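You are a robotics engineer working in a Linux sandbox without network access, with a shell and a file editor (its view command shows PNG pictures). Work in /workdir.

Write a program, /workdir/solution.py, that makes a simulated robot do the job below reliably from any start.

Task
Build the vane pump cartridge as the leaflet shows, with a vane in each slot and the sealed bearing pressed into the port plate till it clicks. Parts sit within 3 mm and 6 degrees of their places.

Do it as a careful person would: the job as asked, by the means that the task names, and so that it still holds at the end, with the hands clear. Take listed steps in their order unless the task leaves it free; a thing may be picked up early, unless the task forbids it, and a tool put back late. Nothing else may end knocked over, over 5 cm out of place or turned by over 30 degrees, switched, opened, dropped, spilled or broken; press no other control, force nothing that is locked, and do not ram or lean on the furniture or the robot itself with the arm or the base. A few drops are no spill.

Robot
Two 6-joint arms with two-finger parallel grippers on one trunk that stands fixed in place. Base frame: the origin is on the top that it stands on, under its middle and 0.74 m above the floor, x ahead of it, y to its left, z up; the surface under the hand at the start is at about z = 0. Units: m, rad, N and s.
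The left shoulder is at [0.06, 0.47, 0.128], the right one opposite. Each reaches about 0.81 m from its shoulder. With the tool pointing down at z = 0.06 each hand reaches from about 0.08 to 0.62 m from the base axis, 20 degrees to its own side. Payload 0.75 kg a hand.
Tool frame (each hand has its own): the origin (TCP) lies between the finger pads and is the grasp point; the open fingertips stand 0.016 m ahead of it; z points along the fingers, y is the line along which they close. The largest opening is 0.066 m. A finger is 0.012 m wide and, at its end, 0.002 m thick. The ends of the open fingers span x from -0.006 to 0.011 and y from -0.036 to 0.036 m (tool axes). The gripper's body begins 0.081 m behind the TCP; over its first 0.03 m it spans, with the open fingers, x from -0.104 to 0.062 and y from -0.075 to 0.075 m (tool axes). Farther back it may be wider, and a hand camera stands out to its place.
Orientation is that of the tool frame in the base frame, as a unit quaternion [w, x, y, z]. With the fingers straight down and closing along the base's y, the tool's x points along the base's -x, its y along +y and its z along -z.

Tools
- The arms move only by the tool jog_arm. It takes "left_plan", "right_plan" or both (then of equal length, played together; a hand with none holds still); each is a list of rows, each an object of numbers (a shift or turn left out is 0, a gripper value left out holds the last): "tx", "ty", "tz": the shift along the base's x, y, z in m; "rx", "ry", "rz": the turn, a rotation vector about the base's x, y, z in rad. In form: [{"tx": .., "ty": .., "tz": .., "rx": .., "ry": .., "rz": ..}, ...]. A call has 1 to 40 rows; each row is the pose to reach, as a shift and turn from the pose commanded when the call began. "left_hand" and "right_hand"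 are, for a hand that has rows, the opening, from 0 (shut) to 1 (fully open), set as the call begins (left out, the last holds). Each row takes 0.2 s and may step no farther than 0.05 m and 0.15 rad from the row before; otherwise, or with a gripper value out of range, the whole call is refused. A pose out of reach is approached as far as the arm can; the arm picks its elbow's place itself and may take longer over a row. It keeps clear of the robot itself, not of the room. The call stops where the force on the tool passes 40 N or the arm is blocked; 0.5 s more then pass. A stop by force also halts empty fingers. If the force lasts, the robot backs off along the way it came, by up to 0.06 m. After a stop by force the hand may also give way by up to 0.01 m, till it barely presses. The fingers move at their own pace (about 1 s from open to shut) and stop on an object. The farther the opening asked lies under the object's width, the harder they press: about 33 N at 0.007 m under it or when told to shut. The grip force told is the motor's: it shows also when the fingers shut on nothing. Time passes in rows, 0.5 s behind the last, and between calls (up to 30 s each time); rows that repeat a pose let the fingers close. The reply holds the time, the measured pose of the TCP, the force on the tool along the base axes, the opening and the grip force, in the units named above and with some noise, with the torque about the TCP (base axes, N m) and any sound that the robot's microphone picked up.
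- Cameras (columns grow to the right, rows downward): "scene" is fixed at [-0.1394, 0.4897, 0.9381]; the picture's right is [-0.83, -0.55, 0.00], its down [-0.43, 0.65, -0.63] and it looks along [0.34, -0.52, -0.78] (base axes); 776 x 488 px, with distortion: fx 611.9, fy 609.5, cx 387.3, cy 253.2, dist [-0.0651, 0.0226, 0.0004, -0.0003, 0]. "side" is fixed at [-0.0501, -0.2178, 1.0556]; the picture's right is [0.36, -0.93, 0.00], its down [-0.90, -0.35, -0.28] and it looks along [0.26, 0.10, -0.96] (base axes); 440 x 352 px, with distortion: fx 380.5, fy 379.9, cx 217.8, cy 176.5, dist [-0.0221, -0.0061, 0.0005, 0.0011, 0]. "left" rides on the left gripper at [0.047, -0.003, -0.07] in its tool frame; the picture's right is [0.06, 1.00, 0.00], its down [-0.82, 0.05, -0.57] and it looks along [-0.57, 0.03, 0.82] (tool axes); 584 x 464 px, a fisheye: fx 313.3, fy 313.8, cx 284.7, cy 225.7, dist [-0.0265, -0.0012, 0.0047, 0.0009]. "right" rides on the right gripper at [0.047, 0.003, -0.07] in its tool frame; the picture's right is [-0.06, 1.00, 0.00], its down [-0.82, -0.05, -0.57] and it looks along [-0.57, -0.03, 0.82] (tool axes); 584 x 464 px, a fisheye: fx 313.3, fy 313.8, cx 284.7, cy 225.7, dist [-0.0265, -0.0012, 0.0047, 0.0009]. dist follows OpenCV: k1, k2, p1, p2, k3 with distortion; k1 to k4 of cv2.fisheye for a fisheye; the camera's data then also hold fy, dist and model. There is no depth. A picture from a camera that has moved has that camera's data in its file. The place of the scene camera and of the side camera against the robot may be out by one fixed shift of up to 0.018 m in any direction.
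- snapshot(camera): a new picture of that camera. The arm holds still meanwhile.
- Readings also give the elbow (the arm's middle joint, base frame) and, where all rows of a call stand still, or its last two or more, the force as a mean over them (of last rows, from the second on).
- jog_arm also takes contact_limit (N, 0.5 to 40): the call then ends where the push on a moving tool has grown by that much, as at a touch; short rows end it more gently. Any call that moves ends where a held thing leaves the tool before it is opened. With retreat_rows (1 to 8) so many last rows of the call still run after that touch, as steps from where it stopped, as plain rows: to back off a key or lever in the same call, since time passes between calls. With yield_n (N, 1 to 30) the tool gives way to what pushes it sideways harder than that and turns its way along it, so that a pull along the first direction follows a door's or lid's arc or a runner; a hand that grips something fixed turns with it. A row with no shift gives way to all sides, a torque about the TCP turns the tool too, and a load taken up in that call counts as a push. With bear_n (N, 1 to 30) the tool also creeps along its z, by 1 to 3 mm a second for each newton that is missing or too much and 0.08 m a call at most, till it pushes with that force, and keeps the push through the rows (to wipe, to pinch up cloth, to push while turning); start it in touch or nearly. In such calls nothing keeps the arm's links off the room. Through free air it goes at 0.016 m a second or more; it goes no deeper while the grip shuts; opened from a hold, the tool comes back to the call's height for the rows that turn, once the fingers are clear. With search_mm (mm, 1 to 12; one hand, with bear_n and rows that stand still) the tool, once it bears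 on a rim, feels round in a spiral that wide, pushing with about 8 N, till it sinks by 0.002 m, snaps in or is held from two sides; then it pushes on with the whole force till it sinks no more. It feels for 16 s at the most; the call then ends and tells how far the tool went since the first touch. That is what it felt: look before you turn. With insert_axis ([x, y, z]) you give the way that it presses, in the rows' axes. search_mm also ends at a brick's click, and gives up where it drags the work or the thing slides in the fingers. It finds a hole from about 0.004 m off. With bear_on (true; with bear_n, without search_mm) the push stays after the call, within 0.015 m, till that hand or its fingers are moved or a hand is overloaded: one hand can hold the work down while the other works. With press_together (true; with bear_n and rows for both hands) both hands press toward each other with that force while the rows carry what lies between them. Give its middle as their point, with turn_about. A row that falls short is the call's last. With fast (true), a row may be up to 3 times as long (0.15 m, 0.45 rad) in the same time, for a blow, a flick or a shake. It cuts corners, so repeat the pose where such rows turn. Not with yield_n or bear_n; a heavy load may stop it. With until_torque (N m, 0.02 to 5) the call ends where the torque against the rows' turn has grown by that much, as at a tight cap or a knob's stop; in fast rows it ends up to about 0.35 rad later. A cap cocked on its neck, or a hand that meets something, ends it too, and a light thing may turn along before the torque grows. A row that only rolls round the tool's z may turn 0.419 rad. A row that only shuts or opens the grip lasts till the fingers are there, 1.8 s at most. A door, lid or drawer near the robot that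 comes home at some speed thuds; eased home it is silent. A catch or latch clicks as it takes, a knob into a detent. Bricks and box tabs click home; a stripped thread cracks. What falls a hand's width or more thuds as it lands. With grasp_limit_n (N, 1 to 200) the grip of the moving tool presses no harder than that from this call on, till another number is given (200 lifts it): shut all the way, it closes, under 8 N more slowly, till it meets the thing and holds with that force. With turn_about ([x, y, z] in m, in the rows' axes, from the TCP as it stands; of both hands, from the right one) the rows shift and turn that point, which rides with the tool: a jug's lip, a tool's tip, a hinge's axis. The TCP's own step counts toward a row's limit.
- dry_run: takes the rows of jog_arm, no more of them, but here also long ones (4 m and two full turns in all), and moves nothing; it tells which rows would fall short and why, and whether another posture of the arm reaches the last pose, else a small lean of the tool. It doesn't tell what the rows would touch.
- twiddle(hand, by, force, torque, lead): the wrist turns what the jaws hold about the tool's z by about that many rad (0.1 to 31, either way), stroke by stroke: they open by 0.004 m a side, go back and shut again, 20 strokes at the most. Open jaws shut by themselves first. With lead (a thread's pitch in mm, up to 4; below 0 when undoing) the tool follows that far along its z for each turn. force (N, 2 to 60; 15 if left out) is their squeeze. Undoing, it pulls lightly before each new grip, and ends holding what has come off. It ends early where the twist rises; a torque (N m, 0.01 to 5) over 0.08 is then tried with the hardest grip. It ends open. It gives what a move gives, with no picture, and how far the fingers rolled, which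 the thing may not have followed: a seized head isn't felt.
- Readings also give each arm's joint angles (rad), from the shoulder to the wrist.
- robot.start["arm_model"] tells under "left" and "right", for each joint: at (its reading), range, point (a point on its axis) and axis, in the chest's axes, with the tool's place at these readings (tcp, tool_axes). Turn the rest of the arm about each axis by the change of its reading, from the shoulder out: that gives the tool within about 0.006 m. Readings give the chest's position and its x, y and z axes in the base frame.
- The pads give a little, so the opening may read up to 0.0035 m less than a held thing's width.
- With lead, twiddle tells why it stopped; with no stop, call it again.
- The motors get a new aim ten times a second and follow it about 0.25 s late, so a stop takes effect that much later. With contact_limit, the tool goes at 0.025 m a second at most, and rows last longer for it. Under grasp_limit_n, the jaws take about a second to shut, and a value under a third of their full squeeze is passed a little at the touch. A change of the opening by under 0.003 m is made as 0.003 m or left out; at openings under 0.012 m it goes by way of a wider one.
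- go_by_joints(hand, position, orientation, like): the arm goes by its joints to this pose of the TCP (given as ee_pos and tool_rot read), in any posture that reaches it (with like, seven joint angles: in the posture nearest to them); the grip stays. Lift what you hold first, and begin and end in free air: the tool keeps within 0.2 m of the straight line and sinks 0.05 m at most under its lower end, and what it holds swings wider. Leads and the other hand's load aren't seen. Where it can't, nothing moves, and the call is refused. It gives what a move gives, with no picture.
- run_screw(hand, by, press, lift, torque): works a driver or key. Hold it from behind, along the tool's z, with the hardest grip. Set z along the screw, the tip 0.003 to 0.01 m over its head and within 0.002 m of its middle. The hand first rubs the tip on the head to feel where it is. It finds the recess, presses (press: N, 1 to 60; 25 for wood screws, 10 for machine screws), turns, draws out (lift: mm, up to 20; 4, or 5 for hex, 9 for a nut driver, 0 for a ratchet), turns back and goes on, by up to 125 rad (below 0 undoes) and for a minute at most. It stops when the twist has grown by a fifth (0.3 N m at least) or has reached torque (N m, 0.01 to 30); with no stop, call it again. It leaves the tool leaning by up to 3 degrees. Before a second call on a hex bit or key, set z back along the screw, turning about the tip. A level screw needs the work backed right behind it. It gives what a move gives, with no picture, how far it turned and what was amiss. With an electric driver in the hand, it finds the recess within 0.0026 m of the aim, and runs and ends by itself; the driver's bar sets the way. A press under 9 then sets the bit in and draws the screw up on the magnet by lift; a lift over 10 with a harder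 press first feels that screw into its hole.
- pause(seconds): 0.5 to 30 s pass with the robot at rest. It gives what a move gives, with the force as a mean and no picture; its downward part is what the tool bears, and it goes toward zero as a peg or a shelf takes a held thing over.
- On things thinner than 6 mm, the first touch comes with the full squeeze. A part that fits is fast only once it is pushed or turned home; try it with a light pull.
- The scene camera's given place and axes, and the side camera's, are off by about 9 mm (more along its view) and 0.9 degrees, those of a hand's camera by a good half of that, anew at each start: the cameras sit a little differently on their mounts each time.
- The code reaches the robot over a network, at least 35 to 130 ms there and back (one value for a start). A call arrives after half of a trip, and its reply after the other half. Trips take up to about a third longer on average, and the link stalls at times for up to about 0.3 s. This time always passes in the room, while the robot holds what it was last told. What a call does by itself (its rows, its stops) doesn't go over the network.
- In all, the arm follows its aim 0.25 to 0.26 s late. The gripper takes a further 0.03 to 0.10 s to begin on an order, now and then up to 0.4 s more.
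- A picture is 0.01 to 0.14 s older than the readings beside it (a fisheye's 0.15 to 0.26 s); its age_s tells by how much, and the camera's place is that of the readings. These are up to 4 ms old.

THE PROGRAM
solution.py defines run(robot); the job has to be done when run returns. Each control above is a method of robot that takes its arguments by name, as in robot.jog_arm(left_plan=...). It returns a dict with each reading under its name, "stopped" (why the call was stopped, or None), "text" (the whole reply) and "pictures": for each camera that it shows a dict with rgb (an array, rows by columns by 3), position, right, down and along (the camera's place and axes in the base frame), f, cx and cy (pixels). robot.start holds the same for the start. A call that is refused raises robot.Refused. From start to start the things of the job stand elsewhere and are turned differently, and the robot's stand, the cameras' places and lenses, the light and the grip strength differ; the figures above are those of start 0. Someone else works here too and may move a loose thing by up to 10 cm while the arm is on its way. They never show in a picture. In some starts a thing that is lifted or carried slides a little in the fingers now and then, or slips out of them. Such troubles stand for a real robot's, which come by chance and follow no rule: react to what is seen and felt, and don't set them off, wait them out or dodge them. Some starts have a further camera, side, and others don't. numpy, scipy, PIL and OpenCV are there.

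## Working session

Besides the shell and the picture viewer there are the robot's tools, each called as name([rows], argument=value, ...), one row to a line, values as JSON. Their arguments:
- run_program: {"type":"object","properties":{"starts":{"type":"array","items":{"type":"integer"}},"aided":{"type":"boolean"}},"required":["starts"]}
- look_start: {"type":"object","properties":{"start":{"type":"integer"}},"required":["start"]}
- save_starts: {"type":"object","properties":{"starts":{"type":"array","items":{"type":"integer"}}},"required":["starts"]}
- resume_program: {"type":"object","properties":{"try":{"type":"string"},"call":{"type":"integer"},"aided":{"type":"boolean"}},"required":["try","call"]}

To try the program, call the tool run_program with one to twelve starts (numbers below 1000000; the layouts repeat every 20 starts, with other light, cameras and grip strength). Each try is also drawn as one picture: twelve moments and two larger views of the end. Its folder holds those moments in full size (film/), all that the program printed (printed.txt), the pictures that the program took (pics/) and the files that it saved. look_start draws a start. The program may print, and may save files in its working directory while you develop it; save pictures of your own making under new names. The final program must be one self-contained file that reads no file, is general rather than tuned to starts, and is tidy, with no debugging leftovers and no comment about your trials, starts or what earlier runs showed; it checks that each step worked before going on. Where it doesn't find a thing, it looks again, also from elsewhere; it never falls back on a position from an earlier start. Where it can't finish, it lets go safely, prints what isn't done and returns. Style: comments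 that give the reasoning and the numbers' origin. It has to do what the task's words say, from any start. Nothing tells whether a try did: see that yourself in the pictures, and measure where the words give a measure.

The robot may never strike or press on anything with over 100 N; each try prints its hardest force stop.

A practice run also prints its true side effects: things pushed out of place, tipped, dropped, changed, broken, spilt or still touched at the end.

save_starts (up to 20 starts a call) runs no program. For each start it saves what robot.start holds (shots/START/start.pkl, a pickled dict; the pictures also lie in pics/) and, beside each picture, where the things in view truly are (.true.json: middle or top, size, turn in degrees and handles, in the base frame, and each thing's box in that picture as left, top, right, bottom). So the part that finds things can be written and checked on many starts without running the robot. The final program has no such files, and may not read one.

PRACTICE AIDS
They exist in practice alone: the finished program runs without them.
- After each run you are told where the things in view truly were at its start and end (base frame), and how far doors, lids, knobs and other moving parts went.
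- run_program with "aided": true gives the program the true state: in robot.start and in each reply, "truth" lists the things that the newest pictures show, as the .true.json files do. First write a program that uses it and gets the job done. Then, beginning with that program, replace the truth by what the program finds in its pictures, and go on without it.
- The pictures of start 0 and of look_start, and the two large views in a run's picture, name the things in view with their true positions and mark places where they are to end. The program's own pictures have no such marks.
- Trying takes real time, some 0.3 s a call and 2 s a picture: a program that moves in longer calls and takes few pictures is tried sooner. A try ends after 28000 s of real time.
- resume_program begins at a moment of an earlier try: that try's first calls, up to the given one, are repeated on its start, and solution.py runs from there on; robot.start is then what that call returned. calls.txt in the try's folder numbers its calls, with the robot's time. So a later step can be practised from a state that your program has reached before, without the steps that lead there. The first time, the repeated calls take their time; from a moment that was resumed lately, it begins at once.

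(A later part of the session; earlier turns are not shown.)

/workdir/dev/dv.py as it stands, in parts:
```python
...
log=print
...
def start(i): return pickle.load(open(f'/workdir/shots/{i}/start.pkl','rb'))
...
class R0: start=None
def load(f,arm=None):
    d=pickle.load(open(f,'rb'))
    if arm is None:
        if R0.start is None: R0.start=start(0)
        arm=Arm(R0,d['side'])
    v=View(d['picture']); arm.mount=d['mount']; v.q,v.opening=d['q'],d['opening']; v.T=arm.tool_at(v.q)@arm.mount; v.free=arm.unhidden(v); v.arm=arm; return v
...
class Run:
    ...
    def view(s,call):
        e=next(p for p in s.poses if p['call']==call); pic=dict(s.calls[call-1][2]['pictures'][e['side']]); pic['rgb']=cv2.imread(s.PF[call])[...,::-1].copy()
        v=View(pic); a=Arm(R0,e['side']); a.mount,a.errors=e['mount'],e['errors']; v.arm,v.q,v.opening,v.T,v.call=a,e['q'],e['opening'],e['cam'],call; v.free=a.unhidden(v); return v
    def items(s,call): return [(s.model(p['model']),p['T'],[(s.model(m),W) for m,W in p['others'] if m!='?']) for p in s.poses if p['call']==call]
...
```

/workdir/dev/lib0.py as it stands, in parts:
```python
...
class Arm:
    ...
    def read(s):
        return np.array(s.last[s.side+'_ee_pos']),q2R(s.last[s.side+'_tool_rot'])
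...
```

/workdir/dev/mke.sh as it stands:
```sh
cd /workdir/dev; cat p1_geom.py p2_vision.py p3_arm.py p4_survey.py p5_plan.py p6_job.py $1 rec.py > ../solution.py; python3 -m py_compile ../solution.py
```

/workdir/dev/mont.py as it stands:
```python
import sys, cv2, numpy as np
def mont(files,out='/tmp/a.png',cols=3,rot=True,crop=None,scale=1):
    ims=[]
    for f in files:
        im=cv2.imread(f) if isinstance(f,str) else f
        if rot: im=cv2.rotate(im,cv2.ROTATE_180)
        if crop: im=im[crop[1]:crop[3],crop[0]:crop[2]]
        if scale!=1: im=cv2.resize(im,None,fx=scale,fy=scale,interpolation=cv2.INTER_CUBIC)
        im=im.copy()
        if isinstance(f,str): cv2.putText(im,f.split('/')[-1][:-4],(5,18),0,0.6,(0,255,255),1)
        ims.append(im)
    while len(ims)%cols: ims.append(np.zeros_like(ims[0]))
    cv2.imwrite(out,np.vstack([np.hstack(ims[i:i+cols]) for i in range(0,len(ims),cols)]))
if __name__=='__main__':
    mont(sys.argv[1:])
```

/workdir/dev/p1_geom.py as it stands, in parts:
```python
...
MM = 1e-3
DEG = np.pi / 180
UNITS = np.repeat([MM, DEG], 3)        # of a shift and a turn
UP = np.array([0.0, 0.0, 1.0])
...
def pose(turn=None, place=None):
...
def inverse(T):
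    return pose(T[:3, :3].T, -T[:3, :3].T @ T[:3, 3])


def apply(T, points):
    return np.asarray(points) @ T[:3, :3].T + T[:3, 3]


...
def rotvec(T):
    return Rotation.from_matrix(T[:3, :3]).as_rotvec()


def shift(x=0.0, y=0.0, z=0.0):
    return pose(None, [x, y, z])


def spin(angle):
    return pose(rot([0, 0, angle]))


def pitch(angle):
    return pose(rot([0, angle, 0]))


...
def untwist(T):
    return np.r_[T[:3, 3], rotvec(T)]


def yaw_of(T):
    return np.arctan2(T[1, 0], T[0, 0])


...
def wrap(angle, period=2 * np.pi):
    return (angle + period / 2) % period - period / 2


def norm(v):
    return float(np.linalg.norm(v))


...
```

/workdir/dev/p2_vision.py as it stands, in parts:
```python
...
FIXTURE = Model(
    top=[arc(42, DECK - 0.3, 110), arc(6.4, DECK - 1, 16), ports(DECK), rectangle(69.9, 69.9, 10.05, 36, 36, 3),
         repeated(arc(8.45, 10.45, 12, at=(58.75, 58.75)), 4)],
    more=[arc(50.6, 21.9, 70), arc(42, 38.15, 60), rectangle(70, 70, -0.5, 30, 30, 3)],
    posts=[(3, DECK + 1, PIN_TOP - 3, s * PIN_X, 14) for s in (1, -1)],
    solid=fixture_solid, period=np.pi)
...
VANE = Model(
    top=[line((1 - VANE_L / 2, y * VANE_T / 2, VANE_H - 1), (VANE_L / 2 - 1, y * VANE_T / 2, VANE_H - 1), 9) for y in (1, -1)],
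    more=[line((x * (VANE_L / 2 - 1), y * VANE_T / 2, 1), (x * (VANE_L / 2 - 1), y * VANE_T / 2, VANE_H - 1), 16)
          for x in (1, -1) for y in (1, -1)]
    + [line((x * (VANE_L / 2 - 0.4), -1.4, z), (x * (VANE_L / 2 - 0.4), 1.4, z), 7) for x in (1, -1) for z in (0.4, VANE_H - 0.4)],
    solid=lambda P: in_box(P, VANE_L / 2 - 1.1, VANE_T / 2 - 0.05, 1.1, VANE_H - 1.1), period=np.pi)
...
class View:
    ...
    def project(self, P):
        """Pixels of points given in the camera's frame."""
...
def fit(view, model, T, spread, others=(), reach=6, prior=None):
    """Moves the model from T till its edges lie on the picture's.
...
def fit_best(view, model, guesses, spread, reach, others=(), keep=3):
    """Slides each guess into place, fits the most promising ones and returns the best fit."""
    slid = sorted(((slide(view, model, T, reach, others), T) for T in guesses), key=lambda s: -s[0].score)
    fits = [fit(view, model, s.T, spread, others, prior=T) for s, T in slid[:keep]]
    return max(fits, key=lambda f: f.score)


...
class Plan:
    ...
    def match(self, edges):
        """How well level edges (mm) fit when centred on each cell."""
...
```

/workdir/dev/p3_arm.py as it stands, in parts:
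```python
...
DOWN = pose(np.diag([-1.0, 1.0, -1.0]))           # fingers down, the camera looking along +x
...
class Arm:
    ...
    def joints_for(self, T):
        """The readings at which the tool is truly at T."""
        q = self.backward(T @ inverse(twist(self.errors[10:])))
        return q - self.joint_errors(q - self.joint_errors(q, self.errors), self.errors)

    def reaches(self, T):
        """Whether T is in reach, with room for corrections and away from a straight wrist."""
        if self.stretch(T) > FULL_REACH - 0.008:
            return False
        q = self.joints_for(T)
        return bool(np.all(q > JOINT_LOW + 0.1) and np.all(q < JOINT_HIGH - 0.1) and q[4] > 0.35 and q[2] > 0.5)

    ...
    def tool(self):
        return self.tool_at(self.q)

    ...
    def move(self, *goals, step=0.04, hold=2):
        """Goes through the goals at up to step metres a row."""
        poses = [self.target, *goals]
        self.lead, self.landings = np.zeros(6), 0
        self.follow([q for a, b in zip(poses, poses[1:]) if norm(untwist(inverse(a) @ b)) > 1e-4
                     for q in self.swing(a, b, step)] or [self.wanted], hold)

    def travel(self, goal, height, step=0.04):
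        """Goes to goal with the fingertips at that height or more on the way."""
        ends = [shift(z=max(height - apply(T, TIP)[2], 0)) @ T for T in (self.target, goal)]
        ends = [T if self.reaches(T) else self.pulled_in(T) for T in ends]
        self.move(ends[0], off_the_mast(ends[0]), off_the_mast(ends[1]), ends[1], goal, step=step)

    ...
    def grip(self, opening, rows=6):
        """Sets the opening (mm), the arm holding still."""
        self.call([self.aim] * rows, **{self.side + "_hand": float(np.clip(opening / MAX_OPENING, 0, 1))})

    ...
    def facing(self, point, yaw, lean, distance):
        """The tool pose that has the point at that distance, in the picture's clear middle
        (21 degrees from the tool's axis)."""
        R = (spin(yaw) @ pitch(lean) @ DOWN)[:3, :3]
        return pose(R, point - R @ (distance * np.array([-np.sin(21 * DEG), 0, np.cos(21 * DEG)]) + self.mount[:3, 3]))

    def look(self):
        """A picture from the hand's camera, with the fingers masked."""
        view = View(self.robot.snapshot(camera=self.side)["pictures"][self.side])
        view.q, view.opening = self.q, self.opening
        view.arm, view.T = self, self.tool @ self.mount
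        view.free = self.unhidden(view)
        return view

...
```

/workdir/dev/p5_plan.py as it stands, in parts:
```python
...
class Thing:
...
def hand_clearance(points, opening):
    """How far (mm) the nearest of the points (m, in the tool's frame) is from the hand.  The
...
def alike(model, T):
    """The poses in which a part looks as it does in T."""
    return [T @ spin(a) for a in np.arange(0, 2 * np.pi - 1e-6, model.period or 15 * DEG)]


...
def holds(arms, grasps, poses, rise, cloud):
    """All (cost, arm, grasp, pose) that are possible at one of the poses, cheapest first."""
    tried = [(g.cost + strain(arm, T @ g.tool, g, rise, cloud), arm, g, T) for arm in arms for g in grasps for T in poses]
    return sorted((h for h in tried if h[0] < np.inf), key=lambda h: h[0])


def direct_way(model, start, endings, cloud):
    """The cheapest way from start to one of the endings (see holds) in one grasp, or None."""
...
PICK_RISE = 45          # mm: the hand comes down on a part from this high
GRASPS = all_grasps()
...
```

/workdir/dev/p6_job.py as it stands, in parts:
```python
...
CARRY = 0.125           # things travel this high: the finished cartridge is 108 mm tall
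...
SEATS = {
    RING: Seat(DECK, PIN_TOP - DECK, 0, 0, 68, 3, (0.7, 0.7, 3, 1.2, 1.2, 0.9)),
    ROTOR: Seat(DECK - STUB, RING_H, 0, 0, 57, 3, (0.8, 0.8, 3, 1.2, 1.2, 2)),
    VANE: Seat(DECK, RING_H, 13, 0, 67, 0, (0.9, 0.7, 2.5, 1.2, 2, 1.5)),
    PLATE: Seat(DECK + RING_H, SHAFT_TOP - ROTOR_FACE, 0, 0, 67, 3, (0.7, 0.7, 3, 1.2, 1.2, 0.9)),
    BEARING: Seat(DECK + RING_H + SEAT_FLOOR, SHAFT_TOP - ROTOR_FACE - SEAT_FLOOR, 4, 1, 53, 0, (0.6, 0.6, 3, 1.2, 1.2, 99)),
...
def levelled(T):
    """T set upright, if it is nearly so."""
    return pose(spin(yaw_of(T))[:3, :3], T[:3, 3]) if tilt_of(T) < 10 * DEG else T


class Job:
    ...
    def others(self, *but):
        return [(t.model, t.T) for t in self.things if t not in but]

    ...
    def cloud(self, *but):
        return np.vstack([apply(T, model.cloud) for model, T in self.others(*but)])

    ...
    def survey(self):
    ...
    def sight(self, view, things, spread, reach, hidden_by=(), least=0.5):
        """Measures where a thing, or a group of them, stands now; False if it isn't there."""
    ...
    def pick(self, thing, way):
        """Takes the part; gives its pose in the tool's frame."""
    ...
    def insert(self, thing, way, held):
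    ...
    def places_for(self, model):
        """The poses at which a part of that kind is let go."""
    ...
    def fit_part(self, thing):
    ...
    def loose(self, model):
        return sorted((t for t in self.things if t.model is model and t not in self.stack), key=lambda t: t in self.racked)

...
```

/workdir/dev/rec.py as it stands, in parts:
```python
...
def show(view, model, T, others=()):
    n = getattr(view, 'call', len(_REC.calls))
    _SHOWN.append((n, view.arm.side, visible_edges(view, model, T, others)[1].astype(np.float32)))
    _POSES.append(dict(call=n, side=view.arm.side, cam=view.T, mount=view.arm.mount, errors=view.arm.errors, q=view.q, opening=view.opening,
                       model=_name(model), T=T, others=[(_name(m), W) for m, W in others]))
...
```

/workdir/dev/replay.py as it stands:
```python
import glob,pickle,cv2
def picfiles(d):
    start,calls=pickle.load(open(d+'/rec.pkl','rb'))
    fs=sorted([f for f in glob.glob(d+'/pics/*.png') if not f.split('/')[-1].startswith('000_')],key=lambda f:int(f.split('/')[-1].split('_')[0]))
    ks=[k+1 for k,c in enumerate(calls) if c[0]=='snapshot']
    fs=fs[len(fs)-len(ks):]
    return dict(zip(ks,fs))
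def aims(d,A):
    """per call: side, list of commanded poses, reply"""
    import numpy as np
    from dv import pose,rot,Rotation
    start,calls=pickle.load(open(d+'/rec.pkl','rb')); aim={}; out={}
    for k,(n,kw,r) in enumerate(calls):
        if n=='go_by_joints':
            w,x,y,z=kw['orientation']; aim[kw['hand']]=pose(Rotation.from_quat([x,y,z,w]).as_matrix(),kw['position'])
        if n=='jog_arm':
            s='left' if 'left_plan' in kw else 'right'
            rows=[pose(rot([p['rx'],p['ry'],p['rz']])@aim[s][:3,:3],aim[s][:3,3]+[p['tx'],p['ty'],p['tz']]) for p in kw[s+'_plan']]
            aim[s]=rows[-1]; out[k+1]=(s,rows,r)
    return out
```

View /tmp/a.png

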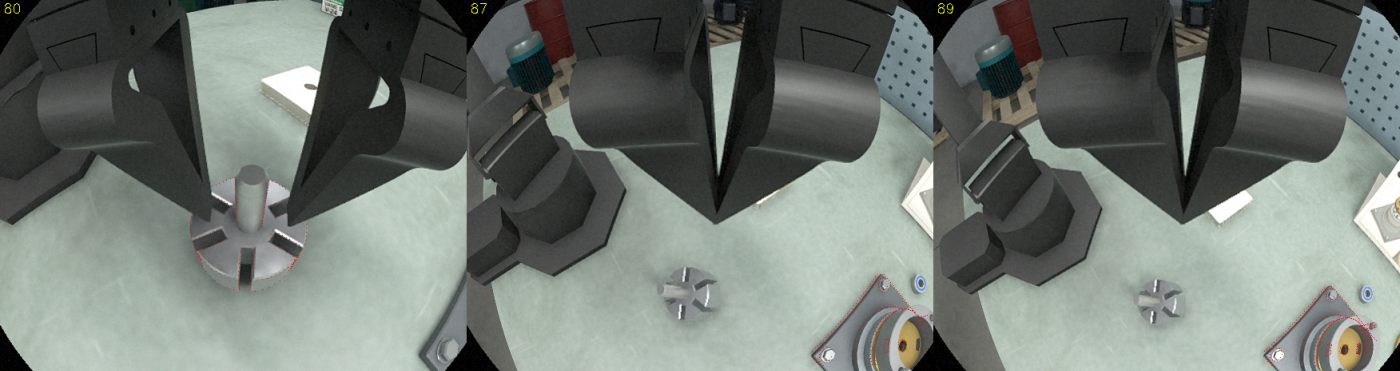

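```bash
cd /workdir/dev
cat >> dv.py <<'E'
def job_at(f):
    d=pickle.load(open(f,'rb')); things={}
    if R0.start is None: R0.start=start(0)
    job=Job(R0)
    for k,v in d['things'].items():
        things[k]=Thing(v['name'],globals()[v['model']],v['T']); vars(things[k]).update({a:b for a,b in v.items() if a!='model'})
    arms={a.side:a for a in job.arms}
    unpack=lambda o:([unpack(x) for x in o] if isinstance(o,list) else things[o[1]] if isinstance(o,tuple) and o[0]=='thing' else arms[o[1]] if isinstance(o,tuple) and o[0]=='arm' else o)
    vars(job).update({k:unpack(v) for k,v in d['job'].items()})
    for s,a in arms.items(): vars(a).update(d['arms'][s]); a.reply=d['replies'][s]
    return job
E
cat > t33.py <<'E'
from dv import *
job=job_at('/workdir/runs/019_start27/state_229.pkl')
for t in job.things: print(t.name, untwist(t.T)/UNITS)
thing=job.loose(VANE)[0]; model=VANE; seat=SEATS[VANE]; cloud=job.cloud(thing)
endings=holds(job.arms,GRASPS[model],job.places_for(model),seat.clear-seat.release,cloud)
print([(round(c,1),a.side,round(np.arcsin(g.tool[2,0])/DEG),round(yaw_of(T)/DEG)) for c,a,g,T in endings])
b=holds(job.arms,GRASPS[model],alike(model,thing.T)[:2],PICK_RISE,cloud)
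print([(round(c,1),a.side,round(np.arcsin(g.tool[2,0])/DEG),round(yaw_of(T)/DEG)) for c,a,g,T in b])
E
python3 t33.py; cat t27.py; tail -5 ../runs/019_start27/printed.txt
```

```text
mast [0. 0. 0. 0. 0. 0.]
fixture [ 287.     53.36    1.05   -0.06   -0.85 -178.91]
leaflet [518. 112.   0.   0.   0.   0.]
vane rack [ 124.78 -113.87    3.16   -0.57   -0.77   69.19]
rotor block [317.39 339.65   0.     0.     0.     0.91]
port plate [423.65 -81.45   0.     0.     0.    46.9 ]
bearing [ 537.11 -153.97   -0.81    0.      0.      0.21]
vane [153.14 -39.08   7.57  -1.26  -0.19 159.19]
cam ring [ 287.03   53.79   47.04   -0.06   -0.85 -178.91]
rotor [ 286.9    53.16   32.65   -0.38   -0.37 -147.28]
vane [287.46  31.03  46.58  -0.12  -0.04 -88.78]
vane [ 267.4    42.27   46.76   -0.02   -0.73 -149.89]
vane [285.98  76.07  46.21  -0.67   0.92  91.9 ]
vane [305.49  65.1   46.47  -0.5    0.23  31.04]
vane [306.38  43.23  46.64  -0.38   0.11 -27.28]
[]
[(0.0, 'right', -10, 159), (0.0, 'right', -10, -21), (0.0, 'left', -10, 159), (0.0, 'right', -15, 159), (0.0, 'right', -15, -21), (0.0, 'left', -15, 159), (0.1, 'left', -10, -21), (0.2, 'right', -5, 159), (0.2, 'right', -5, -21), (0.2, 'left', -5, 159), (0.2, 'left', -5, -21), (0.3, 'right', -20, -21), (0.6, 'left', -15, -21), (0.6, 'right', 0, 159), (0.6, 'right', 0, -21), (0.6, 'left', 0, 159), (0.6, 'left', 0, -21), (0.8, 'right', -25, -21), (1.3, 'right', 5, 159), (1.3, 'left', 5, 159), (1.4, 'right', -30, -21), (1.7, 'left', -20, -21), (2.2, 'right', 10, 159), (2.3, 'left', 10, 159), (2.4, 'right', -35, -21), (3.2, 'right', 15, 159), (3.4, 'left', -25, -21), (4.0, 'left', 15, 159), (4.6, 'right', 20, 159), (5.6, 'left', -30, -21), (6.3, 'left', 20, 159)]
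from dv import *
import dv,sys
R0.start=start(0)
arms=[Arm(R0,s) for s in ('right','left')]
def layout(i):
    th=[]; F=shift(*FX.get(i,(.29,.05)))
    seen=[]
    for t in truth(i):
        n=t['name']; T=shift(*t['centre'][:2])
        if any(n==m and norm(np.array(c)-t['centre'])<.005 for m,c in seen): continue
        seen.append((n,t['centre']))
        M={'cam ring':(RING,90),'slotted rotor':(ROTOR,0),'port plate':(PLATE,90),'sealed bearing':(BEARING,0),'vane rack':(RACK,0),'rotor block':(BLOCK,0),'leaflet':(LEAFLET,90)}
        if n not in M: continue
        m,a=M[n]; T=T@spin((t['yaw']+a)*DEG)
        if m is LEAFLET: T=T@shift(-.0965)
        if t['tilt']>5: T=shift(*t['centre'][:2])@spin(rng.uniform(0,6.3))@shift(-.0196)@ROTOR.rests[1]@spin(rng.uniform(0,1))
        th.append(Thing(n,m,T))
        if m is RACK: th+=sorted([Thing('vane',VANE,T@shift((k-2.5)*.032,0,.004)@spin(np.pi/2)) for k in range(6)],key=lambda t:t.T[1,3])
    return th+[Thing('fixture',FIXTURE,F),Thing('mast',MAST,np.eye(4))],F
rng=np.random.default_rng(0)
def lean(g): return np.round(np.arcsin(g.tool[2,0])/DEG)
def plan(i):
    th,F=layout(i); out=[]; t0=time.time()
    R=F@shift(z=.036)@spin(30*DEG); slots=[R@spin(k*np.pi/3)@shift(.0214,0,.012) for k in range(6)]
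    for m,goals,low,top in [(RING,[F@shift(z=.048)],0,68),(ROTOR,[R],0,55)]+[(VANE,slots,12,67)]*6+[(PLATE,[F@shift(z=.072)],0,67),(BEARING,[F@shift(z=.086)],4,53)]:
        p=[t for t in th if t.model is m and not hasattr(t,'done')]
        if not p: out.append('??'); continue
        p=p[0]; rest=[t for t in th if t is not p]; cloud=np.vstack([apply(t.T,t.model.cloud) for t in rest])
        G=[shift(z=low*MM)@g for g in goals]
        ends=holds(arms,m,G,top-low,cloud); s=''
        if not ends: out.append('NOEND'); continue
        w=direct_way(m,p.T,ends,cloud)
        if not w:
            b=holds(arms,m,alike(m,p.T)[:2],PICK_RISE,cloud)
            w=way_to_the_bench(m,b,ends,free_spots(m,rest,F[:3,3]),cloud) if b else None
            if not w: out.append('NOWAY'); continue
            s='%s%d(%d,%d)>'%(w.arm.side[0],lean(w.grasp),*w.end[:2,3]*100); p.T=w.end; w=direct_way(m,p.T,ends,cloud)
        out.append(s+'%s%d:%.0f'%(w.arm.side[0],lean(w.grasp),w.cost)); k=[g is w.end for g in G].index(True); p.T=goals[k]; p.done=1
        if m is VANE: slots.pop(k)
    print(i,' '.join(out),'%.0fs'%(time.time()-t0))
print({k.high[0]:len(v) for k,v in GRASPS.items()})
for i in range(20): plan(i)
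                        ~~~~~^^^^^^^^^^^^^^^
  File "solution.py", line 1456, in fit_part
    log('=== relay', thing.name, way.arm.side, way.end[:2, 3])
                                 ^^^^^^^
AttributeError: 'NoneType' object has no attribute 'arm'
```

```bash
cd /workdir/dev; cat >> t33.py <<'E'
for T in job.places_for(VANE):
  for g in GRASPS[VANE]:
    tool=T@g.tool
    near=apply(inverse(tool),cloud[np.linalg.norm(cloud-tool[:3,3],axis=1)<.25])
    print(round(np.arcsin(g.tool[2,0])/DEG),[a.reaches(tool) and a.reaches(shift(z=.054)@tool) for a in job.arms],[round(hand_clearance(near,o),1) for o in (4.7,12.2,14.7)])
E
python3 t33.py | tail -12; cat replay.py | head -60; python3 - <<'E'
import pickle
s,c=pickle.load(open('/workdir/runs/019_start23/rec.pkl','rb'))
print(c[356][2]['text'][:1500]); print(c[70-1][2]['text'][:600])
E
```

```text
-10 [False, True] [np.float64(1.7), np.float64(1.4), np.float64(0.2)]
-15 [False, True] [np.float64(2.3), np.float64(1.2), np.float64(-0.0)]
-5 [False, True] [np.float64(1.9), np.float64(1.5), np.float64(0.4)]
-20 [False, True] [np.float64(2.6), np.float64(1.1), np.float64(-0.2)]
0 [False, True] [np.float64(1.3), np.float64(1.6), np.float64(0.7)]
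-25 [False, True] [np.float64(2.5), np.float64(0.7), np.float64(-0.4)]
5 [False, True] [np.float64(0.7), np.float64(2.1), np.float64(1.0)]
-30 [False, True] [np.float64(2.3), np.float64(0.1), np.float64(-0.6)]
10 [False, True] [np.float64(-0.3), np.float64(2.6), np.float64(1.3)]
-35 [False, True] [np.float64(2.6), np.float64(-0.4), np.float64(-0.8)]
15 [False, True] [np.float64(-0.6), np.float64(2.7), np.float64(1.7)]
20 [False, True] [np.float64(-0.7), np.float64(2.6), np.float64(2.1)]
import glob,pickle,cv2
def picfiles(d):
    start,calls=pickle.load(open(d+'/rec.pkl','rb'))
    fs=sorted([f for f in glob.glob(d+'/pics/*.png') if not f.split('/')[-1].startswith('000_')],key=lambda f:int(f.split('/')[-1].split('_')[0]))
    ks=[k+1 for k,c in enumerate(calls) if c[0]=='snapshot']
    fs=fs[len(fs)-len(ks):]
    return dict(zip(ks,fs))
def aims(d,A):
    """per call: side, list of commanded poses, reply"""
    import numpy as np
    from dv import pose,rot,Rotation
    start,calls=pickle.load(open(d+'/rec.pkl','rb')); aim={}; out={}
    for k,(n,kw,r) in enumerate(calls):
        if n=='go_by_joints':
            w,x,y,z=kw['orientation']; aim[kw['hand']]=pose(Rotation.from_quat([x,y,z,w]).as_matrix(),kw['position'])
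        if n=='jog_arm':
            s='left' if 'left_plan' in kw else 'right'
            rows=[pose(rot([p['rx'],p['ry'],p['rz']])@aim[s][:3,:3],aim[s][:3,3]+[p['tx'],p['ty'],p['tz']]) for p in kw[s+'_plan']]
            aim[s]=rows[-1]; out[k+1]=(s,rows,r)
    return out
clock: 764.3
left_ee_pos: [0.297, 0.4722, 0.2718]
left_tool_rot: [-0.018, -0.034, 0.999, 0.002]
left_force: [0.2, 0.1, 0.7]
left_ft_torque: [-0.01, -0.04, -0.02]
left_grip_width: 0.025
left_grip_force: 0.0
left_joint angles: [-0.007, -0.37, 0.0, 1.799, -0.003, 1.747, 0.059]
left_elbow: [0.0068, 0.4699, 0.4291]
right_ee_pos: [0.238, -0.0047, 0.1095]
right_tool_rot: [0.01, 0.706, 0.708, 0.011]
right_force: [-0.1, -1.7, 28.1]
right_ft_torque: [-0.37, 0.49, 0.09]
right_grip_width: 0.0216
right_grip_force: 0.4
right_joint angles: [1.216, 0.517, 0.0, 1.222, -0.028, 1.391, 2.789]
right_elbow: [0.1291, -0.2819, 0.3591]
right joints allow a turn about the tool's z of: [0.175, -5.76]
chest position: [0.0001, 0.0, 0.128]
chest axes: [[1.0, 0.0, 0.0002], [0.0, 1.0, 0.0], [-0.0002, 0.0, 1.0]]
heard: snap
clock: 183.4
left_ee_pos: [0.2356, 0.0414, 0.0666]
left_tool_rot: [-0.014, 0.999, 0.032, -0.013]
left_force: [-2.2, 5.3, -1.9]
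left_mean force: [-0.82, 0.77, 2.81]
left_ft_torque: [-0.21, 0.04, 0.02]
left_grip_width: 0.0112
left_grip_force: 31.2
left_joint angles: [1.176, 0.468, 0.0, 1.452, 0.016, 1.257, -1.908]
left_elbow: [0.133, 0.296, 0.3691]
right_ee_pos: [0.3013, -0.4714, 0.2711]
right_tool_rot: [0.0, -0.002, 1.0, 0.001]
right_force: [-0.9, -0.3, 0.7]
right_mean force: [0.03, -0.03, 0.08]
right_ft_torque: [0.04, -0.02, -0.03]
right_grip_width: 0.066
right_grip_force: 0.1
right_joint angl
```

```bash
cd /workdir/dev; python3 see.py 019_start22 125,153,237,375 1.6 110 4 raw; cp /tmp/a.png /tmp/a1.png; python3 see.py 019_start29 108,168,248,277 1.6 110 4 raw; cp /tmp/a.png /tmp/a2.png;  python3 see.py 019_start31 114,166,245,272 1.6 110 4 raw; cp /tmp/a.png /tmp/a3.png; python3 - <<'E'
import cv2,numpy as np
cv2.imwrite('/tmp/a.png',np.vstack([cv2.imread(f'/tmp/a{k}.png') for k in (1,2,3)]))
E
```

```text
(no output)
```

View /tmp/a.png

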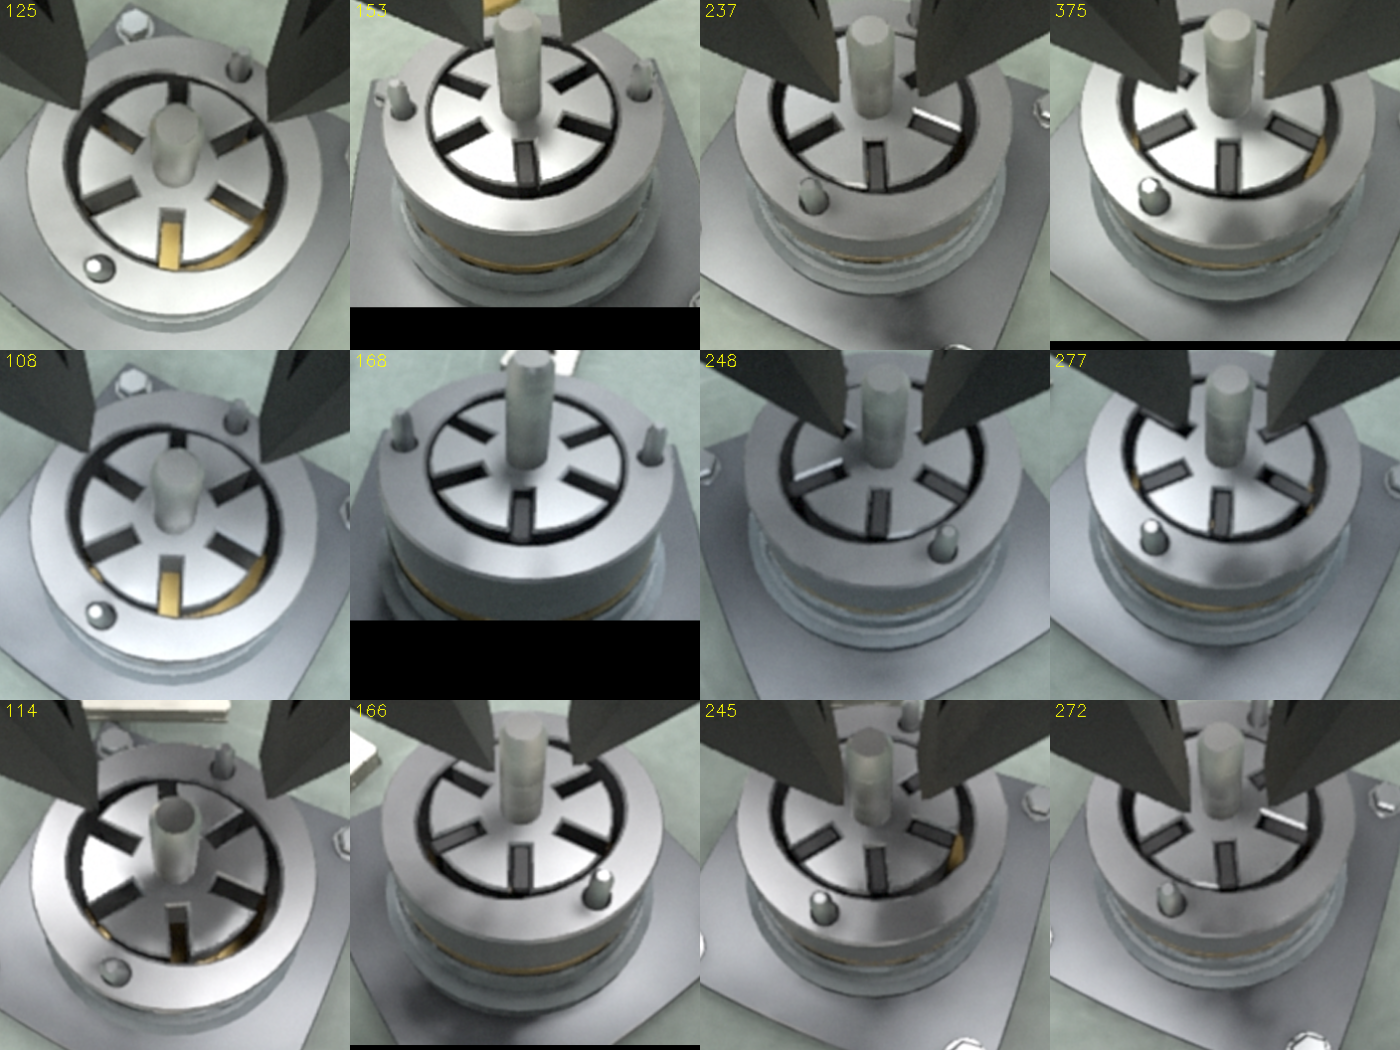

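```bash
cd /workdir/dev; cat > t34.py <<'E'
from dv import *
import re
for s in (21,22,23,24,26,27,29,31):
    R=Run(f'019_start{s}'); L=open(R.d+'/log.txt').read().split('\n')
    for i,l in enumerate(L):
        m=re.match(r'\[(\d+)\]  seated',l)
        if not m: continue
        c=int(m.group(1)); 
        prev=sorted({p['call'] for p in R.poses if p['call']<c})
        cb=prev[-1]; it=R.items(cb); model,T,_=it[0]
        if model is VANE: continue
        v=R.view(cb); st=[x for x in R.items(prev[-2]) if x[0] is FIXTURE or isinstance(x[0],Group)][0]
        f=fit(v,model,T,(1,1,2.5,1.5,2.5,1.5),reach=6)
        g=fit_best(v,st[0],[levelled(st[1])],(2,2,2,.5,.5,.6),8,[(model,f.T)])
        seat=g.T@shift(z=SEATS[model].height*MM)
        d=(f.T[:3,3]-seat[:3,3])/MM; tool=v.T@inverse(v.arm.mount); ax=spin(yaw_of(tool))[:3,:3]
        r=rotvec(f.T@inverse(seat)@np.eye(4)); tilt=np.cross(seat[:3,2],f.T[:3,2])/DEG
        print(s,[k for k,x in globals().items() if x is model and k.isupper()][0],'%.2f %.2f'%(f.score,g.score),'d(cam-side,left,up)',ax.T@d,'tilt',(ax.T@tilt)[:2],'yaw %.1f'%(wrap(yaw_of(f.T)-yaw_of(seat),np.pi/3)/DEG), 'grasp dir %.0f'%((yaw_of(tool)-yaw_of(f.T))/DEG%360))
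E
python3 t34.py | sort -k2,2 -s
```

```text
23 BEARING 0.73 0.69 d(cam-side,left,up) [0.37 0.5  5.45] tilt [-0.37 -0.52] yaw -0.1 grasp dir 345
29 BEARING 0.79 0.72 d(cam-side,left,up) [ 0.25 -0.14  4.71] tilt [0.35 0.21] yaw -0.2 grasp dir 240
23 PLATE 0.59 0.49 d(cam-side,left,up) [ 0.92 -0.86  3.66] tilt [0.32 0.9 ] yaw -0.4 grasp dir 181
29 PLATE 0.39 0.62 d(cam-side,left,up) [ 1.38 -0.23  1.57] tilt [-0.27  3.44] yaw 0.6 grasp dir 238
31 PLATE 0.58 0.75 d(cam-side,left,up) [0.07 0.01 3.12] tilt [-0.07 -0.52] yaw 0.8 grasp dir 194
21 RING 0.77 0.73 d(cam-side,left,up) [-0.42 -0.56  1.93] tilt [-1.13 -0.01] yaw 1.2 grasp dir 181
22 RING 0.71 0.70 d(cam-side,left,up) [-0.48 -0.46  1.59] tilt [-0.84  0.24] yaw 1.7 grasp dir 357
23 RING 0.78 0.62 d(cam-side,left,up) [-1.1  -0.73  0.93] tilt [ 0.59 -0.58] yaw 1.4 grasp dir 360
24 RING 0.74 0.76 d(cam-side,left,up) [-0.36 -0.18  1.57] tilt [-1.12  0.15] yaw 1.2 grasp dir 360
26 RING 0.75 0.68 d(cam-side,left,up) [-0.69 -0.42  1.87] tilt [-0.6   0.58] yaw 0.7 grasp dir 1
27 RING 0.74 0.64 d(cam-side,left,up) [-0.6  -0.54  1.7 ] tilt [-0.25  0.6 ] yaw 0.9 grasp dir 178
29 RING 0.68 0.64 d(cam-side,left,up) [-0.23 -0.27  1.52] tilt [-0.4  -0.42] yaw -2.1 grasp dir 1
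31 RING 0.81 0.73 d(cam-side,left,up) [-0.18 -0.31  2.49] tilt [-0.27 -1.02] yaw 1.2 grasp dir 181
22 ROTOR 0.62 0.78 d(cam-side,left,up) [ 0.94  0.07 -1.04] tilt [ 0.5  -0.46] yaw 29.5 grasp dir 179
23 ROTOR 0.56 0.74 d(cam-side,left,up) [-0.98  0.02 -0.99] tilt [-0.25  0.79] yaw 29.4 grasp dir 330
27 ROTOR 0.58 0.79 d(cam-side,left,up) [-1.77 -0.78 -1.99] tilt [-0.18  1.33] yaw -29.5 grasp dir 180
29 ROTOR 0.71 0.74 d(cam-side,left,up) [ 0.52 -0.62 -0.55] tilt [-0.83 -0.13] yaw 30.0 grasp dir 179
31 ROTOR 0.59 0.70 d(cam-side,left,up) [ 0.08  0.46 -0.94] tilt [ 0.82 -0.13] yaw 29.7 grasp dir 180
```

```bash
cd /workdir/dev; python3 - <<'E'
import json,glob
d=json.load(open('/workdir/shots/0/pics/000_scene.true.json'))
print({k:v for k,v in d.items() if k!='things'})
for t in d['things']: print({k:v for k,v in t.items() if k not in('box',)})
E
cd ../runs; for n in "cam ring" rotor vane "port plate" bearing; do echo "$n: $(cat 019*/log.txt | grep "held $n" | sed 's/.*score \([0-9.]*\).*/\1/' | sort -n | awk '{a[NR]=$1} END{print a[1],a[2],a[3],a[int(NR/10)+1],a[int(NR/2)],a[NR],NR}')"; done;  for n in "cam ring 1" "rotor 1" "vane 1" "vane rack" "port plate" bearing fixture; do echo "sight $n: $(cat 019*/log.txt | grep "sight $n" | sed 's/.*score \([0-9.]*\).*/\1/' | sort -n | awk '{a[NR]=$1} END{print a[1],a[2],a[3],a[4],a[int(NR/10)+1],a[int(NR/2)],a[NR],NR}')"; done; tail -8 019_start22/log.txt;  tail -8 019_start31/log.txt
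```

```text
{'time_s': 0.0}
{'name': 'cam ring', 'centre': [0.161, 0.188, 0.012], 'size': [0.084, 0.084, 0.024], 'yaw': 87.0, 'tilt': 0, 'foot_top_z': [0.0, 0.024]}
{'name': 'slotted rotor', 'centre': [0.391, 0.188, 0.036], 'size': [0.054, 0.054, 0.072], 'yaw': 44.0, 'tilt': 0, 'foot_top_z': [0.0, 0.072]}
{'name': 'carbon vane', 'centre': [0.204, -0.12, 0.016], 'size': [0.014, 0.005, 0.024], 'yaw': -30.0, 'tilt': 0, 'foot_top_z': [0.004, 0.028]}
{'name': 'carbon vane', 'centre': [0.188, -0.148, 0.016], 'size': [0.014, 0.005, 0.024], 'yaw': -30.0, 'tilt': 0, 'foot_top_z': [0.004, 0.028]}
{'name': 'carbon vane', 'centre': [0.172, -0.175, 0.016], 'size': [0.014, 0.005, 0.024], 'yaw': -30.0, 'tilt': 0, 'foot_top_z': [0.004, 0.028]}
{'name': 'carbon vane', 'centre': [0.156, -0.203, 0.016], 'size': [0.014, 0.005, 0.024], 'yaw': -30.0, 'tilt': 0, 'foot_top_z': [0.004, 0.028]}
{'name': 'carbon vane', 'centre': [0.14, -0.231, 0.016], 'size': [0.014, 0.005, 0.024], 'yaw': -30.0, 'tilt': 0, 'foot_top_z': [0.004, 0.028]}
{'name': 'carbon vane', 'centre': [0.124, -0.258, 0.016], 'size': [0.014, 0.005, 0.024], 'yaw': -30.0, 'tilt': 0, 'foot_top_z': [0.004, 0.028]}
{'name': 'port plate', 'centre': [0.358, -0.176, 0.01], 'size': [0.084, 0.084, 0.019], 'yaw': 64.0, 'tilt': 0, 'foot_top_z': [0.0, 0.019]}
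{'name': 'sealed bearing', 'centre': [0.343, -0.375, 0.005], 'size': [0.028, 0.028, 0.01], 'yaw': -66.0, 'tilt': 0, 'foot_top_z': [0.0, 0.01]}
{'name': 'rotor block', 'centre': [0.27, 0.285, 0.008], 'size': [0.07, 0.07, 0.016], 'yaw': -90.0, 'tilt': 0, 'foot_top_z': [0.0, 0.016]}
{'name': 'vane rack', 'centre': [0.164, -0.189, 0.006], 'size': [0.2, 0.04, 0.012], 'yaw': -120.0, 'tilt': 0, 'foot_top_z': [0.0, 0.012]}
{'name': 'vane sets carton', 'centre': [0.68, 0.51, 0.025], 'size': [0.11, 0.08, 0.05], 'yaw': -94.0, 'tilt': 0, 'foot_top_z': [0.0, 0.05]}
{'name': 'leaflet', 'centre': [0.565, -0.081, 0.133], 'size': [0.42, 0.193, 0.265], 'yaw': -92.0, 'tilt': 0, 'foot_top_z': [0.0, 0.265]}
cam ring: 0.57 0.66 0.70 0.72 0.77 0.85 59
rotor: 0.52 0.57 0.58 0.58 0.66 0.80 23
vane: 0.41 0.60 0.63 0.69 0.90 0.97 64
port plate: 0.67 0.69 0.70 0.69 0.73 0.78 19
bearing: 0.79 0.82 0.83 0.79 0.83 0.88 9
sight cam ring 1: 0.54 0.55 0.59 0.61 0.62 0.75 1.00 41
sight rotor 1: 0.04 0.34 0.38 0.43 0.49 0.66 0.89 144
sight vane 1: 0.27 0.42 0.45 0.47 0.48 0.60 0.97 44
sight vane rack: 0.53 0.54 0.57 0.57 0.62 0.71 0.92 100
sight port plate: 0.05 0.59 0.63 0.66 0.59 0.72 0.91 16
sight bearing: 0.02 0.77 0.77 0.81 0.77 0.87 0.96 13
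sight fixture: 0.41 0.42 0.43 0.45 0.58 0.66 0.85 262
[370]  felt [ 0.49  0.33 11.06 -1.31 -0.12  0.34]
[375]   sight fixture 8 score 0.70 n 651 [ 0.31  0.4  -0.18  0.77 -0.01  0.13] tilt 1.0
[375]   sight vane 1 score 0.64 n 50 [-0.37 -0.51  1.57  0.25 -0.24  2.27] tilt 0.3
[375]  seated [-0.53 -0.22  1.62 -0.43  0.13  2.13]
[375] === direct port plate left lean 0 cost 0.0
[378]   sight port plate 1 score 0.90 n 287 [-0.91  0.11 -0.26  0.21 -1.37  0.86] tilt 1.4
[380]   sight port plate 1 score 0.05 n 260 [ 1.1  -0.88  0.93 -0.54  1.26 -0.22] tilt 0.4
[385] cpu 69.314001065
[301]  at [-1.01 -0.21  3.63 -0.28  0.23  0.11]
[306]   sight fixture 9 score 0.68 n 268 [-0.36  0.2   0.05  0.17 -0.69  0.1 ] tilt 0.4
[306]   sight port plate 1 score 0.69 n 266 [-0.48  0.48  2.38 -0.1  -0.48  1.49] tilt 0.5
[306]  seated [ 0.75  0.49  2.32 -0.26  0.21  1.4 ]
[306] === direct bearing right lean 0 cost 2.0
[309]   sight bearing 1 score 0.96 n 165 [-1.49 -0.62 -1.    0.16 -0.34 -0.  ] tilt 0.4
[311]   sight bearing 1 score 0.02 n 164 [-1.15 -1.76 -1.15 -0.11  0.35 -0.  ] tilt 0.1
[316] cpu 69.756768669
```

```bash
cd /workdir/dev
cat > e13.py <<'E'

def run(robot):
    job = Job(robot); job.survey()
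    def views(arm, point, far=True):
        heading = np.arctan2(*(point - arm.shoulder)[1::-1])
        for aside, lean, distance in ((0, 0, .25), (50, 0, .25), (-50, 0, .25)) + (((0, 10, .17),) if not far else ()):
            poses = [arm.facing(point, heading + aside * DEG, (lean - more) * DEG, distance + 0.002 * more) for more in range(0, 45, 5)]
            goal = next((p for p in poses if arm.reaches(p) and p[2, 3] > 0.085), None)
            if goal is not None:
                arm.travel(goal, CARRY); show(arm.look(), FIXTURE, job.stack[0].T, job.others(job.stack[0]))
    def overhead(arm):
        point = np.r_[job.stack[0].T[:2, 3], .07]
        poses = [(lambda R: pose(R, point + .16 * UP - R @ arm.mount[:3, 3]))((spin(y * DEG) @ pitch(l * DEG) @ DOWN)[:3, :3]) for y in range(0, 360, 15) for l in (15, 25, 35)]
        arm.travel(min((p for p in poses if arm.reaches(p)), key=lambda p: norm(arm.joints_for(p) - arm.q)), CARRY)
        job.sight(arm.look(), job.stack, (3, 3, 3, .7, .7, 1.5), 14)
    for k in range(6):
        thing = job.loose(VANE)[0]; cloud = job.cloud(thing); seat = SEATS[VANE]
        endings = holds(job.arms[:1], GRASPS[VANE], job.places_for(VANE), seat.clear - seat.release, cloud)
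        way = direct_way(VANE, thing.T, endings, cloud); arm = way.arm
        held = job.pick(thing, way)
        F = job.stack[0].T
        if k == 0: job.insert(thing, way, held); arm.grip(66); overhead(arm); continue
        if k == 1: pass
        if k == 2: arm.travel(shift(.3, -.3, .125) @ spin(1) @ inverse(held), CARRY)
        if k == 3: arm.travel(shift(z=.06) @ way.end @ inverse(held), CARRY + .015)
        if k == 4: arm.travel(F @ shift(.0, 0, .125) @ shift(*(F[:3,:3].T @ [0.02, -0.062, 0])) @ inverse(held), CARRY + .015)
        if k == 5: arm.move(shift(0.003, 0, -.02) @ arm.target)
        point = (arm.tool @ held)[:3, 3] * [1, 1, 0]; log('drop', k, (arm.tool @ held)[:3, 3])
        arm.grip(66)
        if k == 3: overhead(arm)
        views(arm, point + [0, 0, .07 * (k == 3)], far=False)
E
echo /workdir/runs/019_start23/state_109.pkl > resume.txt; sh mke.sh e13.py
```

```text
(no output)
```

resume_program(try="019_start23", call=109)

```text
start 23: the program ran to its end; ended at 563 s after 139 calls; force stops 0; side effects: none; picture: runs/020_start23/film.png
truly, at the start (base frame, m): cam ring middle [0.381, 0.166, 0.012], turned 141.0 degrees; slotted rotor middle [0.091, 0.033, 0.036], turned -7.0 degrees; carbon vane middle [0.195, -0.137, 0.016], turned 24.0 degrees; carbon vane middle [0.208, -0.167, 0.016], turned 24.0 degrees; carbon vane middle [0.221, -0.196, 0.016], turned 24.0 degrees; carbon vane middle [0.234, -0.225, 0.016], turned 24.0 degrees; carbon vane middle [0.247, -0.254, 0.016], turned 24.0 degrees; carbon vane middle [0.26, -0.284, 0.016], turned 24.0 degrees; port plate middle [0.399, -0.033, 0.01], turned -155.0 degrees; sealed bearing middle [0.107, -0.203, 0.005], turned 42.0 degrees; vane rack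 middle [0.227, -0.211, 0.006], turned -66.0 degrees; leaflet middle [0.587, 0.106, 0.133], turned -92.0 degrees; rotor block middle [0.27, 0.285, 0.008], turned -90.0 degrees
truly, at the end (base frame, m): cam ring middle [0.235, 0.0, 0.058], turned 90.0 degrees; slotted rotor middle [0.235, 0.0, 0.068], turned 150.0 degrees; carbon vane middle [0.144, -0.161, 0.007], turned 22.0 degrees; carbon vane middle [0.397, -0.068, 0.014], turned 77.0 degrees; carbon vane middle [0.269, -0.119, 0.003], turned 10.0 degrees; carbon vane middle [0.296, -0.3, 0.012], turned -123.0 degrees; carbon vane middle [0.244, -0.257, 0.016], turned 24.0 degrees; carbon vane middle [0.235, -0.023, 0.058], turned -90.0 degrees; port plate middle [0.399, -0.033, 0.01], turned -155.0 degrees; sealed bearing middle [0.107, -0.203, 0.005], turned 42.0 degrees; vane rack middle [0.224, -0.213, 0.006], turned -66.0 degrees; rotor block middle [0.27, 0.285, 0.008], turned -90.0 degrees
```

```bash
cd /workdir/dev; grep -E "drop|NOTE" ../runs/020_start23/log.txt; python3 - <<'E'
import pickle
P=pickle.load(open('/workdir/runs/020_start23/poses.pkl','rb'))
print(sorted({p['call'] for p in P if p['model']=='FIXTURE' or (isinstance(p['model'],list) and p['model'][0][0]=='FIXTURE')}))
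E
```

```text
[40] drop 1 [ 0.25 -0.26  0.06]
[63] drop 2 [ 0.3  -0.3   0.12]
[64] NOTE jog_arm None [('heard', 'thud')]
[84] drop 3 [ 0.26 -0.01  0.12]
[109] drop 4 [ 0.26 -0.06  0.13]
[110] NOTE jog_arm None [('heard', 'thud')]
[130] drop 5 [ 0.2  -0.14  0.04]
[13, 15, 17, 24, 27, 43, 45, 47, 49, 66, 68, 70, 72, 87, 89, 91, 93, 95, 112, 114, 116, 118, 133, 135, 137, 139]
```

```bash
cd /workdir/dev; python3 see.py 020_start23 27,43,49,66,72,87,89,112,139 1 0 3 raw
```

```text
(no output)
```

View /tmp/a.png

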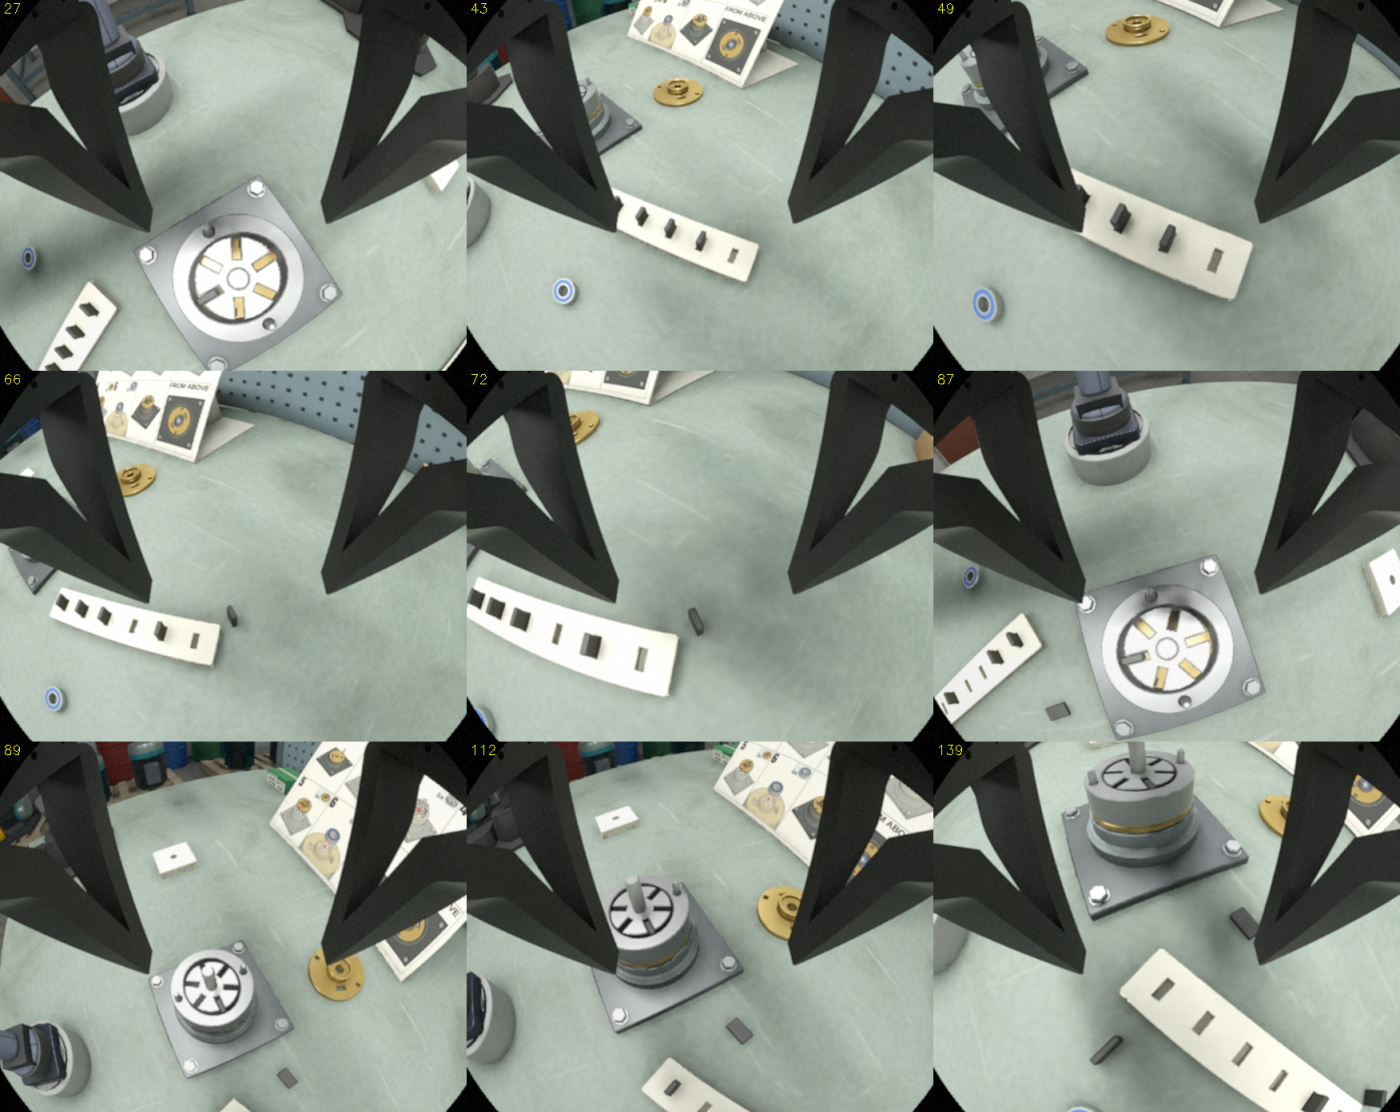

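```bash
cd /workdir/dev; cat > t35.py <<'E'
from dv import *
R=Run('020_start23')
P={'edge':(.144,-.161,.007),'plate':(.397,-.068,.014),'flat':(.269,-.119,.003),'stand':(.296,-.3,.012),'rack':(.244,-.257,.016)}
ims=[]
for c,n in ((139,'flat'),(118,'flat'),(87,'flat'),(139,'edge'),(135,'edge'),(137,'edge'),(72,'stand'),(70,'stand'),(49,'rack'),(116,'plate'),(114,'plate'),(112,'plate')):
    v=R.view(c); uv=np.round(v.project(apply(inverse(v.T),np.array(P[n])))).astype(int)
    im=cv2.copyMakeBorder(v.rgb[...,::-1],300,300,300,300,cv2.BORDER_CONSTANT)[uv[1]+265:uv[1]+335,uv[0]+265:uv[0]+335]
    if im.shape[:2]!=(70,70): im=np.zeros((70,70,3),np.uint8)
    ims.append(cv2.resize(im,None,fx=4.5,fy=4.5,interpolation=cv2.INTER_CUBIC))
mont(ims,cols=4)
E
python3 t35.py
```

```text
(no output)
```

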